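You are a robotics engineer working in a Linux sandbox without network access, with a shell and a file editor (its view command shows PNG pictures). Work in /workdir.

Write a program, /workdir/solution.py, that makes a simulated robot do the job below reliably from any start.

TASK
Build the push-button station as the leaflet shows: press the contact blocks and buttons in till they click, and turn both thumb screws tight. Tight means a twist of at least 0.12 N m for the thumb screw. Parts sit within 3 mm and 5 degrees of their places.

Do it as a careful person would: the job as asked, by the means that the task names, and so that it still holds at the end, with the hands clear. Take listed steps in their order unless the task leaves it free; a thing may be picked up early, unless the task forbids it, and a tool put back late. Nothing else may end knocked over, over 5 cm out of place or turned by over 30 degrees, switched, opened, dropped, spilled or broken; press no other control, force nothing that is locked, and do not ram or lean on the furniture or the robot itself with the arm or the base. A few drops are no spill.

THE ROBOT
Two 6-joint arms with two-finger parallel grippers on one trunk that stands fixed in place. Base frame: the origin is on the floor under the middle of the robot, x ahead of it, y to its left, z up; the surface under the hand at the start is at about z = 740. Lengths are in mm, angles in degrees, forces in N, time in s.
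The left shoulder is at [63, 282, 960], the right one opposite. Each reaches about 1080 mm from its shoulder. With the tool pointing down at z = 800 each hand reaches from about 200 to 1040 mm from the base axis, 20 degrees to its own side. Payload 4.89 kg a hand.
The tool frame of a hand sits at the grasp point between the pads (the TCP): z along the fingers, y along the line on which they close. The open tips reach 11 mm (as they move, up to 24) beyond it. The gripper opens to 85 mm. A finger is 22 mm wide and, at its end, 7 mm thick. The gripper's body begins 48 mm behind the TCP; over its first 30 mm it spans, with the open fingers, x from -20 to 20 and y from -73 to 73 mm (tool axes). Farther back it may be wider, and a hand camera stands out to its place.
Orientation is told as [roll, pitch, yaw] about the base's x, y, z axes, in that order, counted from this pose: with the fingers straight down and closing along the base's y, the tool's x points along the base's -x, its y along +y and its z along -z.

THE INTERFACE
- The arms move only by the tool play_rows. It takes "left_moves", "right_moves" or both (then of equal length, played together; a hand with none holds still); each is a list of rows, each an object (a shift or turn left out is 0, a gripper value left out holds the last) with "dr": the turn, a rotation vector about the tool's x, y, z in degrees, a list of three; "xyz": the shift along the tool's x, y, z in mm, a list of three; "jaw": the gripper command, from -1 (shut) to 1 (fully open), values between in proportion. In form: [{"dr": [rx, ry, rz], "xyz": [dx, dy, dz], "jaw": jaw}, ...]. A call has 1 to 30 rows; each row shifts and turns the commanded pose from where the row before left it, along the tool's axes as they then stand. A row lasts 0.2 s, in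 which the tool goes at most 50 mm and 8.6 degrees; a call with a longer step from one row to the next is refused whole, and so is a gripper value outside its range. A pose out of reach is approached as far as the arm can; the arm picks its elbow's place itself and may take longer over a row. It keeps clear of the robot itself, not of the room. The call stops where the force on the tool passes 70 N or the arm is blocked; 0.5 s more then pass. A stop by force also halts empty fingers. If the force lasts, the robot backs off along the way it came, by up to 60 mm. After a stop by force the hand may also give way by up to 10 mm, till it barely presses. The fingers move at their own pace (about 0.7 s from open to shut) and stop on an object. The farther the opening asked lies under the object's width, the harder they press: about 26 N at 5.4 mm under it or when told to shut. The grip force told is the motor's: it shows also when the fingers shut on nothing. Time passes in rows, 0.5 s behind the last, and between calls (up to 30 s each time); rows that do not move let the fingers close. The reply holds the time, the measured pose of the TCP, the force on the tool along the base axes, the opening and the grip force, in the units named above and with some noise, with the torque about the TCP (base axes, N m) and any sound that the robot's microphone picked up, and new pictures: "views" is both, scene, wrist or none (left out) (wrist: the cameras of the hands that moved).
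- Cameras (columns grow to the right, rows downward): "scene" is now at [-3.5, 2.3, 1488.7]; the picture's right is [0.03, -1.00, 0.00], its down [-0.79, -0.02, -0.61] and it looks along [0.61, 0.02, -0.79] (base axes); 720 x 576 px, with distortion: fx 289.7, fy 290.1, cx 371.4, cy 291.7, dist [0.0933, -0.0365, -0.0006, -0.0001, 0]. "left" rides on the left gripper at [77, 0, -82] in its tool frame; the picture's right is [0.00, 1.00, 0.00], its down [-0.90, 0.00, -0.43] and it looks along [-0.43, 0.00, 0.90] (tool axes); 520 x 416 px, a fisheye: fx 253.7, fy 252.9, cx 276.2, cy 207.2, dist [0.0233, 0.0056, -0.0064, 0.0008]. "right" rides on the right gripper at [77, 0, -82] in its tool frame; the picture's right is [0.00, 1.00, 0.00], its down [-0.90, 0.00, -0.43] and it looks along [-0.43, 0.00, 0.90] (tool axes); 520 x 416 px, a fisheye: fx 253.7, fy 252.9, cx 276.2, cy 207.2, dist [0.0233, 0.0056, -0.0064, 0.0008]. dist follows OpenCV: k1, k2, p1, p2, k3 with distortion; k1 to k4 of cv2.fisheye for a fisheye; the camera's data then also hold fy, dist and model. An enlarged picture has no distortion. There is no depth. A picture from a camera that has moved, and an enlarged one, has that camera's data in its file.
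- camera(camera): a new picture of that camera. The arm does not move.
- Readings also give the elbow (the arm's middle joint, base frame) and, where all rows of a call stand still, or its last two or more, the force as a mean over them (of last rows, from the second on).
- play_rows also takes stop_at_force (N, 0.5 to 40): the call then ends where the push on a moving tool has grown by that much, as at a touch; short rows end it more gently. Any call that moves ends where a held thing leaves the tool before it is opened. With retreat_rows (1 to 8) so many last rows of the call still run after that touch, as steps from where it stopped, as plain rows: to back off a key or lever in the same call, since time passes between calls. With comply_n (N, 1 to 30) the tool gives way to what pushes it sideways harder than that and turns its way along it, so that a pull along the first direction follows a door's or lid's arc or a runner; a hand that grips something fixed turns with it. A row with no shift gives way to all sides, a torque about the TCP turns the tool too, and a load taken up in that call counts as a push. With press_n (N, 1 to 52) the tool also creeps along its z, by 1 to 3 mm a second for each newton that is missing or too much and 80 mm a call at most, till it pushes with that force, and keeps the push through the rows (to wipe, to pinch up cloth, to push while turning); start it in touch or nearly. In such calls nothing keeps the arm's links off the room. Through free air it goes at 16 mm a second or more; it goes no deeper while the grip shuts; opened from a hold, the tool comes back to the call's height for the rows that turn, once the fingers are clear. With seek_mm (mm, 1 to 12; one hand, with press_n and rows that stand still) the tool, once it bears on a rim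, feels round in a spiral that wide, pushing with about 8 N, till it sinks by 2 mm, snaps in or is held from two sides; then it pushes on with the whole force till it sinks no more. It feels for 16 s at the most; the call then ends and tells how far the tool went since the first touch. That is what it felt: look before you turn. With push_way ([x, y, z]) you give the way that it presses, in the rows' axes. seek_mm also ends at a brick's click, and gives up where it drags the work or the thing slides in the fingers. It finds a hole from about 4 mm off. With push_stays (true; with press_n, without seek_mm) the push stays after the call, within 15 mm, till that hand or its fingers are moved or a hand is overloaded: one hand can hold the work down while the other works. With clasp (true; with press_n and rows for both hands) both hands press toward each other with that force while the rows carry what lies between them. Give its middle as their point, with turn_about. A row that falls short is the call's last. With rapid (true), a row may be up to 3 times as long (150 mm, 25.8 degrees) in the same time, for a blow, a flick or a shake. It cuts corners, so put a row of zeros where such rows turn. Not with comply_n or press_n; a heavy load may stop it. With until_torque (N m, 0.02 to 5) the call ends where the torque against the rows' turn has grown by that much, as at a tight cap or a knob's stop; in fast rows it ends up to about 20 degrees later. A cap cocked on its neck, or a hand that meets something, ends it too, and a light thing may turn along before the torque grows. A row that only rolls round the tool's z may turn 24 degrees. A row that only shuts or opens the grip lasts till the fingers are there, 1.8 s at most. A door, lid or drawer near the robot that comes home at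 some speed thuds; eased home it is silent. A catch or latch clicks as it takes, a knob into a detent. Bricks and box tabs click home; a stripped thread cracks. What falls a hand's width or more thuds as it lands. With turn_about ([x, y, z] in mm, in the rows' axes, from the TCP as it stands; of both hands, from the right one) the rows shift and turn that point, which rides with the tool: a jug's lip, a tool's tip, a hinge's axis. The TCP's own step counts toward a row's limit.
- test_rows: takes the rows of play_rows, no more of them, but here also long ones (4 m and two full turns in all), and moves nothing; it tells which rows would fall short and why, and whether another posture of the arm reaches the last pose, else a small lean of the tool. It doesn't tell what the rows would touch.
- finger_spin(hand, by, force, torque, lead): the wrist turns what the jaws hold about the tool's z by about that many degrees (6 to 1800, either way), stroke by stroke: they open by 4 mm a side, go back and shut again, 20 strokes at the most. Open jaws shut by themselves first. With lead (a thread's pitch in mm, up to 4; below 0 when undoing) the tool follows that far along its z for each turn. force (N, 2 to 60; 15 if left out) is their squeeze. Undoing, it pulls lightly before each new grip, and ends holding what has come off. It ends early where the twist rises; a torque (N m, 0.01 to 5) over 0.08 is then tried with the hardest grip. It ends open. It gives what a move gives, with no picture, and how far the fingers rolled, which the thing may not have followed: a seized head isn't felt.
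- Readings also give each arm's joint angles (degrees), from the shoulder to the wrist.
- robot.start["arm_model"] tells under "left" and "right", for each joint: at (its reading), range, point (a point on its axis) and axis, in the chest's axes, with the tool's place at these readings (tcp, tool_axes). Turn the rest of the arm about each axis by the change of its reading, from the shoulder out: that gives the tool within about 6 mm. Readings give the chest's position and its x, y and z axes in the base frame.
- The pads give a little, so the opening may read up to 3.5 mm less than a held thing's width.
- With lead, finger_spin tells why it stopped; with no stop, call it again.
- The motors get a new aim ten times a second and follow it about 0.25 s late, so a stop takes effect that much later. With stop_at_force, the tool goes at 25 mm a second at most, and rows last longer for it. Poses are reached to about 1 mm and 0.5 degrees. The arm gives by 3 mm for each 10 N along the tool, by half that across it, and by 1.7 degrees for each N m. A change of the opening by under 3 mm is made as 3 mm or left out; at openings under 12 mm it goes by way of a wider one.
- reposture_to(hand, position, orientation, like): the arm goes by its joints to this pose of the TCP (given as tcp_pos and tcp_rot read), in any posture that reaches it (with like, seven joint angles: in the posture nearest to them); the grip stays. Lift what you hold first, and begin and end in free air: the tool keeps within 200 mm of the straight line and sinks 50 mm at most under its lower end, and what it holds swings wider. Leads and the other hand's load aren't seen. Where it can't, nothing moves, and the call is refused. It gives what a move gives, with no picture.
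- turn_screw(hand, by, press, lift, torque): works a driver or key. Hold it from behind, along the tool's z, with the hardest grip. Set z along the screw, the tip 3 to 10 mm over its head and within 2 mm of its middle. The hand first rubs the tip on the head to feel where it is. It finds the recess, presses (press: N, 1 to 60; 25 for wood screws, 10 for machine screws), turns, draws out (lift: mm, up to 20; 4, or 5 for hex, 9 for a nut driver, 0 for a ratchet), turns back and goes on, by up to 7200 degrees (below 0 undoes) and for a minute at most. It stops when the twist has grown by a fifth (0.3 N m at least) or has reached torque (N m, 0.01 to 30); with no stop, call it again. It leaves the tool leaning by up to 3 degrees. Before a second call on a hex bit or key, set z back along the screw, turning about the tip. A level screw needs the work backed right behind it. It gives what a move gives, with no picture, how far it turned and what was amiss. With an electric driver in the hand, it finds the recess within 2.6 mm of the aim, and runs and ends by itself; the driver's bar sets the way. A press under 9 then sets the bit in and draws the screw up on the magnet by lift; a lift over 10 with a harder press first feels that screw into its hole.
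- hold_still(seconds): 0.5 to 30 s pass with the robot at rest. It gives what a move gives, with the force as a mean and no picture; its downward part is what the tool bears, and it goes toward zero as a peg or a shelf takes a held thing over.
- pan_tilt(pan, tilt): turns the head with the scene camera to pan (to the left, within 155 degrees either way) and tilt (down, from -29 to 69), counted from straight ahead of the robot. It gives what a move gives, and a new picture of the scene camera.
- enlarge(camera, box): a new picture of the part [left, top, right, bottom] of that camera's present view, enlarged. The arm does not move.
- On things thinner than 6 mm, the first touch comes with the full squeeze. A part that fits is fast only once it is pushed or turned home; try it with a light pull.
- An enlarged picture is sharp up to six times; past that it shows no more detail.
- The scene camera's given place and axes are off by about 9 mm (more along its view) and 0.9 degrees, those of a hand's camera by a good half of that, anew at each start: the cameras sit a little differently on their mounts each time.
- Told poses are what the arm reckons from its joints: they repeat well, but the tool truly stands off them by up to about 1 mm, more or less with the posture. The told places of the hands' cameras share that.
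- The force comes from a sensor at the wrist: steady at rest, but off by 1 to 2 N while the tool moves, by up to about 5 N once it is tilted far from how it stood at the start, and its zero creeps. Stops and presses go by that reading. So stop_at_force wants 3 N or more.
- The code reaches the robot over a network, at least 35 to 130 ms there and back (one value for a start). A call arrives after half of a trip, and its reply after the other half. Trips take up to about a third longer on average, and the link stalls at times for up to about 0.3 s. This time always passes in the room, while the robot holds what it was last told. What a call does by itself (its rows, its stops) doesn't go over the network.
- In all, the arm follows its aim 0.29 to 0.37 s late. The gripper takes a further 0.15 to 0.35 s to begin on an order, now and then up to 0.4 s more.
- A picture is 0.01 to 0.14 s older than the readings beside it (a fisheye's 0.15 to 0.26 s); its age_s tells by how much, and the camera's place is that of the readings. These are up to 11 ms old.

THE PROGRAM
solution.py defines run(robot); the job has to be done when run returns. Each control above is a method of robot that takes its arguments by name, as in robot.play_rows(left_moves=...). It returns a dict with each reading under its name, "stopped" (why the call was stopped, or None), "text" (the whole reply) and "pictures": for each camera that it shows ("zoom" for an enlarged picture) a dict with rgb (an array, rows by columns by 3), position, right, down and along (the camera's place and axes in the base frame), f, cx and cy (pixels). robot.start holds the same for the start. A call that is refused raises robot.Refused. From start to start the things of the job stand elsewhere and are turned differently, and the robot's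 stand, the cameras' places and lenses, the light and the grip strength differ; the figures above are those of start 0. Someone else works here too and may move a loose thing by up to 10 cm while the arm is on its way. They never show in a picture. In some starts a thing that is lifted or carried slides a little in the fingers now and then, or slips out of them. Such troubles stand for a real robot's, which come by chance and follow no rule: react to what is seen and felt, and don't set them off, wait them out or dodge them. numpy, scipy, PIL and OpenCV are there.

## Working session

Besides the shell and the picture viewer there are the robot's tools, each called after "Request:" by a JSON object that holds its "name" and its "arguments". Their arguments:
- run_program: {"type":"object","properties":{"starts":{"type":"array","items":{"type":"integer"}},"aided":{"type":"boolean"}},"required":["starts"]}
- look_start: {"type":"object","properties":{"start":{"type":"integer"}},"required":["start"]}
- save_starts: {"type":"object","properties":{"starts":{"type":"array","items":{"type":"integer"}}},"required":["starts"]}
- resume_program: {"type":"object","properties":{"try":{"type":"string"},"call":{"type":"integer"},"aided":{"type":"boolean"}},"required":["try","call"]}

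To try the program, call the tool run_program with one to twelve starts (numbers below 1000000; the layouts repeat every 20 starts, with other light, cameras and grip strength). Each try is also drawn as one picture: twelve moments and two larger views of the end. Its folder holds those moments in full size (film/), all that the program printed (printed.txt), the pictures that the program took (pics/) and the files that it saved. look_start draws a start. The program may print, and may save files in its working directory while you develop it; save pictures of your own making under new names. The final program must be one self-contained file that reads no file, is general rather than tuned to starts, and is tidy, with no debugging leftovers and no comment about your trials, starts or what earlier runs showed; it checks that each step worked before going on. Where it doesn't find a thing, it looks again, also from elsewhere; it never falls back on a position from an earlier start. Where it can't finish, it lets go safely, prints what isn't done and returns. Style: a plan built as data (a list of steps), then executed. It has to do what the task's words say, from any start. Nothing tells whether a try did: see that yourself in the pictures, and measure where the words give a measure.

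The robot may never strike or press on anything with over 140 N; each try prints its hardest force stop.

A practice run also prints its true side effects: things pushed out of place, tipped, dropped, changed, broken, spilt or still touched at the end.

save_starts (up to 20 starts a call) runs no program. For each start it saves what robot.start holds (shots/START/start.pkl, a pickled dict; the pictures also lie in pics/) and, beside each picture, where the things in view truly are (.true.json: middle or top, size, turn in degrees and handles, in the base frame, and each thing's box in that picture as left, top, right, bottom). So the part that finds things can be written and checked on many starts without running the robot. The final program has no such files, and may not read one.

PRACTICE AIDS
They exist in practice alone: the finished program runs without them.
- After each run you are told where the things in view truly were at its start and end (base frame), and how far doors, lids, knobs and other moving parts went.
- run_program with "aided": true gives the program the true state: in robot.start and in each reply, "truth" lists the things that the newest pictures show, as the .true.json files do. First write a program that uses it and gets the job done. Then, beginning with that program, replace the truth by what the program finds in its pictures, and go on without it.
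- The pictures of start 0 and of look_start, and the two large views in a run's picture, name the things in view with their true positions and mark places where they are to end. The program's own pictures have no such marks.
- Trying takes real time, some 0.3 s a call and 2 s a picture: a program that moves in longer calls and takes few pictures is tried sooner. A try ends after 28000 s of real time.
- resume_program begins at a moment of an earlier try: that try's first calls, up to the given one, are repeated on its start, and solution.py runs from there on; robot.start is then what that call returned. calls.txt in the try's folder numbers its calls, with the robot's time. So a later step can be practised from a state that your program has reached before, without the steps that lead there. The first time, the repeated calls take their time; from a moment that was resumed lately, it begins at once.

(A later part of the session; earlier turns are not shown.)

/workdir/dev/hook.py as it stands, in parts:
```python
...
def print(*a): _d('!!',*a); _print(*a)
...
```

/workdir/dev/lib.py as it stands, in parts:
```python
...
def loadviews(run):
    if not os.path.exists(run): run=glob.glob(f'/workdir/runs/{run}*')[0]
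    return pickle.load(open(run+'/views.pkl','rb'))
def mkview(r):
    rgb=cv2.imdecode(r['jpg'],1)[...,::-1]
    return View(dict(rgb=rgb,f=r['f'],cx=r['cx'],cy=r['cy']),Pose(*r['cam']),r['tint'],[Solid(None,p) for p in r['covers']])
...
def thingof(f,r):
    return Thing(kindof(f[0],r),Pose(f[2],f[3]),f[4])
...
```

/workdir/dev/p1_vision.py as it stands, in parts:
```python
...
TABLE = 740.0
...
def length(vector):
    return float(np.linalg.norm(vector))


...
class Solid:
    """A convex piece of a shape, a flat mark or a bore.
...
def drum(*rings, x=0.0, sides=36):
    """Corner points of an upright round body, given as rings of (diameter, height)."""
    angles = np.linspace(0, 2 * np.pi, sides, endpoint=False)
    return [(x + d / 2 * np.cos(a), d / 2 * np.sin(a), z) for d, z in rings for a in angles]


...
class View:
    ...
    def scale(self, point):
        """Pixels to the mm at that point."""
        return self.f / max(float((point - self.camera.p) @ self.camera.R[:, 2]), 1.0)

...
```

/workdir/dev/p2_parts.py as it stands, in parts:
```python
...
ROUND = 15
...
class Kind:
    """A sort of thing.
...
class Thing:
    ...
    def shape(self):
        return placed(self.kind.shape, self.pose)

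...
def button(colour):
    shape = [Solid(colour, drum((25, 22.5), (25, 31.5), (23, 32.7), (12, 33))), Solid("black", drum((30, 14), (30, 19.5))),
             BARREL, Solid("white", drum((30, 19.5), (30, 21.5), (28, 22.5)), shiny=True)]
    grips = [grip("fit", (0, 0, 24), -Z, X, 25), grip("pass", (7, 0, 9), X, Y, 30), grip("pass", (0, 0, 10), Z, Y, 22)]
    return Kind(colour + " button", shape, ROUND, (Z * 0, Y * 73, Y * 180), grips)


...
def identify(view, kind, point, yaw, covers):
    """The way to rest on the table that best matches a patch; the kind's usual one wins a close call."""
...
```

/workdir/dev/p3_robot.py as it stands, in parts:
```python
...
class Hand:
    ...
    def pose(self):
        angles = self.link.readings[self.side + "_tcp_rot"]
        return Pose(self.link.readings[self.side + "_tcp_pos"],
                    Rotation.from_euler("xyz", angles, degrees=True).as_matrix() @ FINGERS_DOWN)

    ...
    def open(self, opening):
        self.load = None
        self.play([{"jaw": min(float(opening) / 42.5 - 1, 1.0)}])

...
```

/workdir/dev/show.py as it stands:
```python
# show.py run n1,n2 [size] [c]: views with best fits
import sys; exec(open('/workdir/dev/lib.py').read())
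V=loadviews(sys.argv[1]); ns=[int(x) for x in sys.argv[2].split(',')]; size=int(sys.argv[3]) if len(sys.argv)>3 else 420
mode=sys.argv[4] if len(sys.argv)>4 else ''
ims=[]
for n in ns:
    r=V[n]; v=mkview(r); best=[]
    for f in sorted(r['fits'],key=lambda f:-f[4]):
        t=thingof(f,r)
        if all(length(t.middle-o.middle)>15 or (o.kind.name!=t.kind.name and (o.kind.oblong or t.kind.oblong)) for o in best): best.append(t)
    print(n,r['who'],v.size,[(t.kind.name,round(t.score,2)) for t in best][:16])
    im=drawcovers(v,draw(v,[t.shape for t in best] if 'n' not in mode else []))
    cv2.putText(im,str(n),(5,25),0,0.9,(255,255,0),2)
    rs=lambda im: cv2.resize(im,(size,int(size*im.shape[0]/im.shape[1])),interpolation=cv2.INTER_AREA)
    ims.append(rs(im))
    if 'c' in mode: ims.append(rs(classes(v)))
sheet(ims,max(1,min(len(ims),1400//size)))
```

```bash
cd /workdir; grep -n -B6 "white button is not where" runs/020_start14/dbg.txt | cut -c1-200 | head -30; echo; grep -n -B8 -A3 "forearm on" runs/020_start7/dbg.txt | cut -c1-220 | head -40
```

```text
144-886 v57 press right 19 None -> None [502.   69.6 821.9] 
145-891 v58 sight_station  right  <station t0 [497.0, 48.9, 775.0] y-103.4 s0.00> -> [496.9, 48.9, 740.2]/[-0.0, -0.0, -103.4] s0.83 
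146-891 v58 misfit  right blue button -> [0.38 1.14 0.56]  
147-891 v58 carry_out  blue button -> True  (1.8s)
148-895 v59 survey  -> None <station t0 [496.9, 48.9, 775.0] y-103.4 s0.00> clutter 3004  
149-900 v60 measure  left <white button t0 [375.0, 19.7, 769.9] y-8.4 s0.57> -> None  
150:900 v60 !! white button: the white button is not where it was seen
151-906 v61 survey  -> None  clutter 3100 MISSING ['white button'] 
152-920 v64 locate  left white button [496.9, 48.9, 775.0] 150 -> <white button t11 [374.7, 17.4, 769.2] y-146.2 s0.60> true push button err[0.7, -0.1, 0.0] tilt 0 (3.3s)
153-939 v67 locate  left white button [374.7, 17.4, 769.2] 47.50 -> None  (2.3s)
154:939 v67 !! white button: the white button is not where it was seen
155-948 v68 survey  -> None  clutter 3092 MISSING ['white button'] 
156-962 v71 locate  left white button [496.9, 48.9, 775.0] 150 -> <white button t15 [375.0, 17.1, 769.9] y-157.6 s0.52> true push button err[1.2, 0.8, 0.9] tilt 0 (3.5s)
157-980 v74 locate  left white button [375.0, 17.1, 769.9] 47.50 -> None  (2.4s)
158:980 v74 !! white button: the white button is not where it was seen
--
161-1023 v81 locate  left white button [375.5, 18.0, 769.6] 47.50 -> <white button t29 [375.4, 22.6, 766.2] y93.2 s0.43> true push button err[0.6, -2.8, -1.5] tilt 0 (2.3s)
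162-1035 v82 feel  -> 0.36 [ 0.3 -0.1 -0. ] 
163-1038 v82 !! white button: the fingers met 28 mm instead of the white button
164-1043 v83 survey  -> None  clutter 3108 MISSING ['white button'] 
165-1059 v86 locate  left white button [496.9, 48.9, 775.0] 150 -> <white button t6 [375.6, 17.7, 769.8] y-144.8 s0.60> true push button err[0.8, -0.6, 0.5] tilt 0 (3.6s)
166-1078 v89 locate  left white button [375.6, 17.7, 769.8] 47.50 -> None  (2.5s)
167:1078 v89 !! white button: the white button is not where it was seen
--
175-1179 v104 locate  left white button [376.5, 18.0, 770.8] 47.50 -> <white button t32 [373.5, 21.9, 765.9] y121.8 s0.42> true push button err[2.4, -2.3, -1.5] tilt 0 (3.3s)
176-1193 v105 feel  -> 1.02 [-0.4  0.2  0.9] 
177-1196 v105 !! white button: the fingers met 28 mm instead of the white button
178-1202 v106 survey  -> None  clutter 3100 MISSING ['white button'] (1.1s)
179-1221 v109 locate  left white button [496.9, 48.9, 775.0] 150 -> <white button t11 [374.7, 16.7, 769.5] y-167.6 s0.64> true push button err[0.7, -0.8, 0.4] tilt 0 (4.4s)
180-1242 v112 locate  left white button [374.7, 16.7, 769.5] 47.50 -> None  (2.6s)

10-85 v10 DROP at [519.5, 64.8, 834.7] [398.9, -309.8, 1278.8]
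11-85 v10    play_rows {'stopped': 'stopped in row 23 (left hand): the held thing left the tool'}
12-85 v10 !! first green contact block: the green block slipped out of the left hand
13-90 v11 survey  -> None <green block t0 [511.5, 21.5, 748.7] y42.3 s0.69> clutter 1684  
14-107 v14 locate  left green block [426.5, 256.4, 751.0] 150 -> None  
15-121 v17 locate  left green block [511.5, 21.5, 748.7] 48.50 -> <green block t180 [510.5, 20.9, 758.7] y-137.5 s0.88> true contact block err[-0.4, -0.2, -0.6] tilt 180 (9.3s)
16-139 v18 feel  -> 0.96 [ 0.5 -0.2  0.8] 
17-141 v18 take  -> None left green block pass14 14.1 mid[0.3, 0.0, 23.8] pitch-179.6 lean0 
18:148 v18    play_rows {'stopped': 'stopped in row 22 (left hand): the arm was blocked (forearm on something outside)', 'hardest press of base, trunk or arm so far': '72 N', 'stops so far': 1}
19:148 v18 !! first green contact block: the left hand was held up: stopped in row 22 (left hand): the arm was blocked (forearm on something outside); the commanded pose is now the measured one
20-150 v18    play_rows {'hardest press of base, trunk or arm so far': '72 N', 'stops so far': 1}
21:152 v18    play_rows {'stopped': 'stopped in row 4 (left hand): the arm was blocked (forearm on something outside)', 'hardest press of base, trunk or arm so far': '82 N', 'stops so far': 2}
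22:152 v18 !! first green contact block: the left hand was held up: stopped in row 4 (left hand): the arm was blocked (forearm on something outside); the commanded pose is now the measured one
23-154 v18    play_rows {'hardest press of base, trunk or arm so far': '82 N', 'stops so far': 2}
24-154 v18   test left hand would fall short: row 2, 3 (row 2: the arm can't take that pose from this posture; short by 7.0 mm and 2.0 degrees; another posture of the a
25:156 v18    play_rows {'stopped': 'stopped in row 4 (left hand): the arm was blocked (forearm on something outside)', 'hardest press of base, trunk or arm so far': '82 N', 'stops so far': 3}
26:156 v18 !! first green contact block: the left hand was held up: stopped in row 4 (left hand): the arm was blocked (forearm on something outside); the commanded pose is now the measured one
27:156 v18    play_rows {'stopped': 'stopped in row 1 (left hand): the arm was blocked (forearm on something outside)', 'hardest press of base, trunk or arm so far': '82 N', 'stops so far': 4}
28-161 v18    play_rows {'hardest press of base, trunk or arm so far': '82 N', 'stops so far': 4}
29-165 v18    play_rows {'stopped': 'stopped in row 16 (left hand): touch', 'hardest press of base, trunk or arm so far': '82 N', 'stops so far': 4}
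30-165 v18 feel  -> 0.75 [0.2 0.6 0.4] 
```

```bash
cd /workdir; grep -n -A22 "carry_out  red" runs/020_start6/dbg.txt | cut -c1-220 | head -60; diff <(grep -A5 '^def button' dev/old019/p2_parts.py) <(grep -A5 '^def button' dev/p2_parts.py)
```

```text
71:320 v31 carry_out  red contact block -> True  (2.9s)
72-324 v32 survey  -> None <station t0 [698.1, -278.9, 751.0] y174.3 s0.00> clutter 208  
73-331 v33 measure  right <lid t0 [702.2, -92.4, 753.0] y83.4 s0.00> -> <lid t0 [701.0, -91.9, 753.0] y83.7 s0.77>  
74-340 v34 feel  -> 0.66 [-0.5 -0.4  0.2] 
75-342 v34 take  -> None right lid fit58 58.1 mid[-0.3, 0.0, 14.8] pitch-0.1 lean0 
76-344 v34 !! lid: the right hand has no clear way there
77-348 v34 DROP at [399.3, 309.8, 1279.8] [698.9, -176.0, 901.0]
78-348 v34    play_rows {'stopped': 'stopped in row 5 (right hand): the held thing left the tool', 'heard': 'thud'}
79-348 v34 !! lid: the lid slipped out of the right hand
80-351 v35 survey  -> None <lid t0 [700.5, -123.3, 753.0] y84.0 s0.62> clutter 232  (1.4s)
81-368 v38 locate  right lid [698.1, -278.9, 751.0] 150 -> None  
82-385 v41 locate  right lid [700.5, -123.3, 753.0] 150.00 -> <lid t0 [699.8, -122.9, 753.0] y84.6 s0.81> true station lid err[-0.2, 1.1, -2.0] tilt 0 (21.3s)
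83-413 v42 feel  -> 0.63 [ 0.2 -0.1 -0.6] 
84-415 v42 take  -> None right lid fit58 58.1 mid[0.0, 0.0, 13.9] pitch0.4 lean1 
85-421 v43 check_load right  -> None mid[0.0, 0.3, 13.6] pitch0.5 s0.55 err[0.7, 1.0, 1.2] truetilt 0 vs 0 
86-421 v43 sight_station  right  -> [698.4, -278.8, 740.0]/[0.0, 0.0, 174.4] s0.54 
87-429 v43    play_rows {'stopped': 'stopped in row 15 (right hand): touch'}
88-429 v43 feel  -> 2.14 [ 0.1 -0.2  2.1] 
89-431 v43 press right 8 -> None [ 698.7 -279.3  788.7] 
90-435 v43 !! lid: the right hand has no clear way there
91-440 v44 survey  -> None <lid t0 [721.0, -287.8, 753.0] y174.3 s0.58> <station t0 [698.4, -278.8, 751.0] y174.4 s0.00> clutter 192  (3.7s)
92-460 v47 locate  right lid [698.4, -278.8, 751.0] 150 -> <lid t0 [698.3, -279.3, 775.0] y174.4 s0.71> true station lid err[-0.7, 0.7, -2.0] tilt 0 (24.9s)
93-460 v47 !! lid: the right hand has no clear way there
2,6c2,6
<     shape = [Solid(colour, drum((25, 22.5), (25, 31.5), (23, 32.7), (12, 33))),
<              Solid("black", drum((30, 14), (30, 19.5))), BARREL, Solid(None, drum((30, 19.5), (30, 21.5), (28, 22.5)))]
<     rests = [Rest("top", Pose(), 0), resting("side", shape, Y * 90), resting("end", shape, Y * 180, 0)]
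<     grips = {"top": from_top(24, 25), "side": from_side(9, 7, 30), "end": from_below(10, 22)}
<     return Kind(colour + " button", shape, rests, grips)
---
>     shape = [Solid(colour, drum((25, 22.5), (25, 31.5), (23, 32.7), (12, 33))), Solid("black", drum((30, 14), (30, 19.5))),
>              BARREL, Solid("white", drum((30, 19.5), (30, 21.5), (28, 22.5)), shiny=True)]
>     grips = [grip("fit", (0, 0, 24), -Z, X, 25), grip("pass", (7, 0, 9), X, Y, 30), grip("pass", (0, 0, 10), Z, Y, 22)]
>     return Kind(colour + " button", shape, ROUND, (Z * 0, Y * 73, Y * 180), grips)
> 
```

```bash
cd /workdir; sed -n 30,40p runs/020_start7/dbg.txt | cut -c1-200; grep -n "blocked" -B2 runs/020_start7/calls.txt | cut -c1-260 | head -20; ls runs/020_start7 runs/020_start7/film; python3 dev/show.py 020_start14 60,62,63,65,66,67 300 c
```

```text
165 v18 feel  -> 0.75 [0.2 0.6 0.4] 
166 v18    play_rows {'hardest press of base, trunk or arm so far': '82 N', 'stops so far': 4}
168 v18    play_rows {'hardest press of base, trunk or arm so far': '82 N', 'stops so far': 4}
168 v18 set_down  left -> None  
172 v18    play_rows {'hardest press of base, trunk or arm so far': '82 N', 'stops so far': 4}
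172 v19 survey  -> None <green block t90 [509.8, 0.1, 747.0] y0.1 s0.67> clutter 1688  
177 v19    play_rows {'hardest press of base, trunk or arm so far': '82 N', 'stops so far': 4}
178 v19    play_rows {'hardest press of base, trunk or arm so far': '82 N', 'stops so far': 4}
182 v20    play_rows {'hardest press of base, trunk or arm so far': '82 N', 'stops so far': 4}
189 v21    play_rows {'hardest press of base, trunk or arm so far': '82 N', 'stops so far': 4}
190 v21    play_rows {'hardest press of base, trunk or arm so far': '82 N', 'stops so far': 4}
runs/020_start7:
calls.txt
dbg.txt
film
film.png
pics
printed.txt
solution.py
views.pkl

runs/020_start7/film:
00_0s.png
01_39s.png
02_78s.png
03_130s.png
04_219s.png
05_350s.png
06_486s.png
07_754s.png
08_991s.png
09_1228s.png
10_1444s.png
11_1696s.png
60 look_down_on [520 520] [('white button', 0.27)]
62 look_down_on [520 520] [('white button', 0.6), ('white button', 0.33), ('white button', 0.24)]
63 look_down_on [520 520] [('white button', 0.6), ('white button', 0.33), ('white button', 0.24)]
65 look_down_on [520 520] [('white button', 0.42)]
66 look_down_on [520 520] [('white button', 0.42)]
67 look_down_on [520 520] [('white button', 0.42)]
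```

View /workdir/pics/m.png

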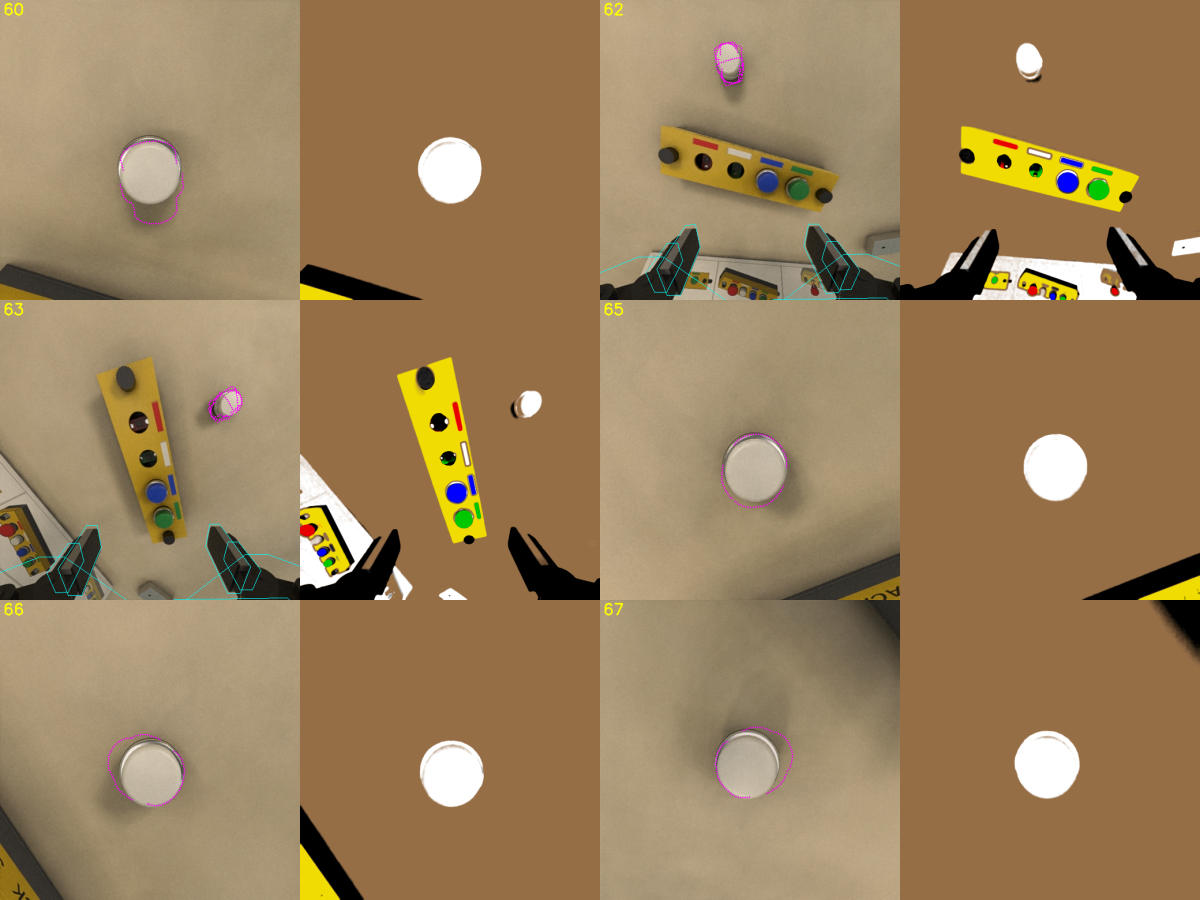

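```bash
cd /workdir; cat > dev/t4.py <<'E'
# white button model variants against the truth
exec(open('/workdir/dev/lib.py').read())
def mk(ring):
    k=button("white"); sh=k.shape[:3]+ring
    return Kind("white button",sh,ROUND,(Z*0,Y*73,Y*180),k.grips)
full=drum((30, 19.5), (30, 21.5), (28, 22.5))
variants={'none':mk([Solid(None,full)]),'white':mk([Solid("white",full)]),
 'top':mk([Solid("white",drum((30,21.3),(28,22.5))),Solid(None,drum((30,19.5),(30,21.3)))]),
 'top29':mk([Solid("white",drum((29,21.8),(28,22.5))),Solid(None,drum((30,19.5),(30,21.3)))])}
for run in ('019_start1','019_start2','019_start3','020_start0','020_start7','020_start14'):
    V=loadviews(run); n=0
    for r in V:
        if r['who'] not in('look_down_on','grasp') or not any(f[0]=='white button' for f in r['fits']): continue
        f=max((f for f in r['fits'] if f[0]=='white button'),key=lambda f:f[4]); t=thingof(f,r)
        u=min(r['truth'],key=lambda u:length(np.array(u['centre'])-t.middle))
        if u['tilt']!=0 or 'push' not in u['name']: continue
        v=mkview(r)
        if v.scale(t.middle)<2.5: continue
        n+=1
        if n>4: break
        out=[]
        for name,k in variants.items():
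            c=np.array(u['centre'],float); a=identify(v,k,np.array([c[0],c[1],TABLE+30]),0,())
            out.append(f"{name} {np.round((a.pose.p-c)[:2],1).tolist()} t{np.degrees(np.arccos(a.pose.R[2,2].clip(-1,1))):.0f} s{a.score:.2f}")
        print(run,r['n'],r['who'][:5],' | '.join(out))
E
python3 dev/t4.py
```

```text
020_start0 60 look_ none [0.4, 0.0] t0 s0.50 | white [0.5, 0.2] t0 s0.63 | top [0.4, 0.1] t0 s0.63 | top29 [0.5, -0.2] t0 s0.62
020_start0 65 look_ none [0.6, -0.7] t0 s0.47 | white [0.7, -0.1] t0 s0.63 | top [0.7, -0.9] t0 s0.60 | top29 [0.7, -0.4] t0 s0.63
020_start0 66 look_ none [-0.2, -0.5] t0 s0.45 | white [0.7, -0.5] t0 s0.60 | top [0.7, -0.5] t0 s0.58 | top29 [0.2, -0.7] t0 s0.58
020_start0 67 look_ none [-0.0, 0.6] t0 s0.50 | white [0.3, -0.8] t0 s0.61 | top [0.3, -0.8] t0 s0.63 | top29 [0.7, -0.5] t0 s0.65
020_start7 83 look_ none [-0.8, -0.2] t0 s0.52 | white [0.0, 0.4] t0 s0.60 | top [0.1, 0.4] t0 s0.58 | top29 [-0.6, 0.2] t0 s0.62
020_start7 88 look_ none [-1.3, 0.2] t0 s0.51 | white [-1.6, -0.5] t0 s0.58 | top [-1.6, -0.5] t0 s0.54 | top29 [-1.0, 0.4] t0 s0.62
020_start7 89 look_ none [-1.3, 0.2] t0 s0.51 | white [-1.5, 0.8] t0 s0.64 | top [-1.5, 0.8] t0 s0.60 | top29 [-1.2, 0.4] t0 s0.63
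020_start7 90 look_ none [-0.8, -0.2] t0 s0.49 | white [-0.8, 0.1] t0 s0.68 | top [-0.8, 0.0] t0 s0.65 | top29 [-0.9, 0.2] t0 s0.64
020_start14 60 look_ none [-0.6, 0.5] t0 s0.49 | white [-0.1, 1.1] t0 s0.59 | top [-0.1, 1.1] t0 s0.58 | top29 [-0.4, 0.5] t0 s0.63
020_start14 65 look_ none [-0.9, -0.2] t0 s0.50 | white [-0.9, -0.0] t0 s0.60 | top [-0.8, 0.1] t0 s0.62 | top29 [-0.7, 0.2] t0 s0.64
020_start14 66 look_ none [-0.3, 0.2] t0 s0.48 | white [-0.3, 0.4] t0 s0.61 | top [-0.3, 0.3] t0 s0.61 | top29 [-0.2, 0.3] t0 s0.61
020_start14 67 look_ none [-0.1, 0.4] t0 s0.47 | white [-1.1, 1.2] t0 s0.59 | top [-1.2, 1.1] t0 s0.57 | top29 [-0.5, 0.9] t0 s0.62
```

```bash
cd /workdir; grep -n -E "^ *(5[0-9]|6[0-9]|7[0-9])\b" runs/020_start7/calls.txt | cut -c1-200 | head -5; head -c 600 runs/020_start7/calls.txt; awk 'NR>55 && NR<85' runs/020_start7/calls.txt | cut -c1-140
```

```text
50:50 96.3 s enlarge
51:51 96.4 s test_rows
52:52 100.1 s play_rows
53:53 100.2 s enlarge
54:54 100.3 s test_rows
1 1.1 s pan_tilt
2 3.8 s play_rows
3 6.8 s play_rows
4 6.8 s enlarge
5 6.9 s enlarge
6 12.2 s test_rows
7 15.2 s play_rows
8 15.3 s enlarge
9 17.2 s test_rows
10 20.9 s play_rows
11 21.0 s enlarge
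12 22.8 s test_rows
13 28.7 s play_rows
14 28.8 s enlarge
15 34.1 s play_rows
16 34.2 s test_rows
17 38.3 s play_rows
18 38.3 s enlarge
19 39.5 s test_rows
20 43.9 s play_rows
21 44.0 s enlarge
22 45.1 s test_rows
23 51.0 s play_rows
24 51.0 s enlarge
25 56.2 s play_rows
26 56.3 s enlarge
27 56.3 s enlarge
28 57.4 s enlarge
29 57.4 s enlarge
30 61.1 s test_rows
31 64.8 s play_rows
32 65.8 s play_rows56 106.9 s enlarge
57 107.1 s test_rows
58 110.0 s play_rows
59 110.1 s enlarge
60 110.2 s test_rows
61 114.5 s play_rows
62 114.6 s enlarge
63 114.7 s test_rows
64 120.6 s play_rows
65 120.7 s enlarge
66 130.1 s test_rows
67 134.2 s play_rows
68 134.2 s enlarge
69 135.4 s play_rows
70 136.5 s play_rows
71 139.2 s play_rows
72 140.7 s play_rows
73 142.3 s play_rows
74 142.5 s test_rows
75 148.3 s play_rows
76 149.9 s play_rows
77 150.1 s test_rows
78 152.2 s play_rows
79 153.9 s play_rows
80 154.1 s test_rows
81 154.1 s test_rows
82 155.6 s play_rows
83 156.2 s play_rows
84 157.0 s test_rows
```

```bash
cd /workdir; python3 - <<'E'
import pickle,numpy as np
s=pickle.load(open('shots/7/start.pkl','rb'))
m=s['arm_model']['left']
print(type(m), m.keys() if isinstance(m,dict) else len(m))
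for k,v in (m.items() if isinstance(m,dict) else enumerate(m)): print(k,v)
print(s['left_joint angles'], s['left_elbow'], s['left_tcp_pos'])
E
```

```text
<class 'dict'> dict_keys(['at', 'range', 'point', 'axis', 'slides', 'tcp', 'tool_axes'])
at [11.45, 3.04, 0.0, 100.17, 103.17, 89.93, 11.5]
range [[-170.0, 170.0], [-95.0, 112.0], [0.0, 0.0], [2.0, 164.0], [-66.0, 273.0], [-170.0, 170.0], [-175.0, 175.0]]
point [[60.0, 420.0, 0.0], [32.6, 284.7, 0.0], [32.6, 284.7, 0.0], [80.7, 408.7, 424.4], [454.7, 332.9, 334.9], [429.5, 208.5, 334.9], [527.5, 188.5, 234.8]]
axis [[0.0, 0.0, -1.0], [0.1984, 0.9801, 0.0], [0.0, 0.0, 0.0], [0.1984, 0.9801, 0.0], [-0.1984, -0.9801, 0.0], [0.9801, -0.1984, -0.0006], [0.0009, 0.0011, 1.0]]
slides [False, False, False, False, False, False, False]
tcp [527.3, 188.3, 92.7]
tool_axes [[-1.0, -0.001, 0.0009], [-0.001, 1.0, -0.0011], [-0.0009, -0.0011, -1.0]]
[11.4, 3.0, 0.0, 100.2, 103.2, 89.9, 11.5] [81.0, 409.0, 1384.1] [527.4, 188.4, 1052.7]
```

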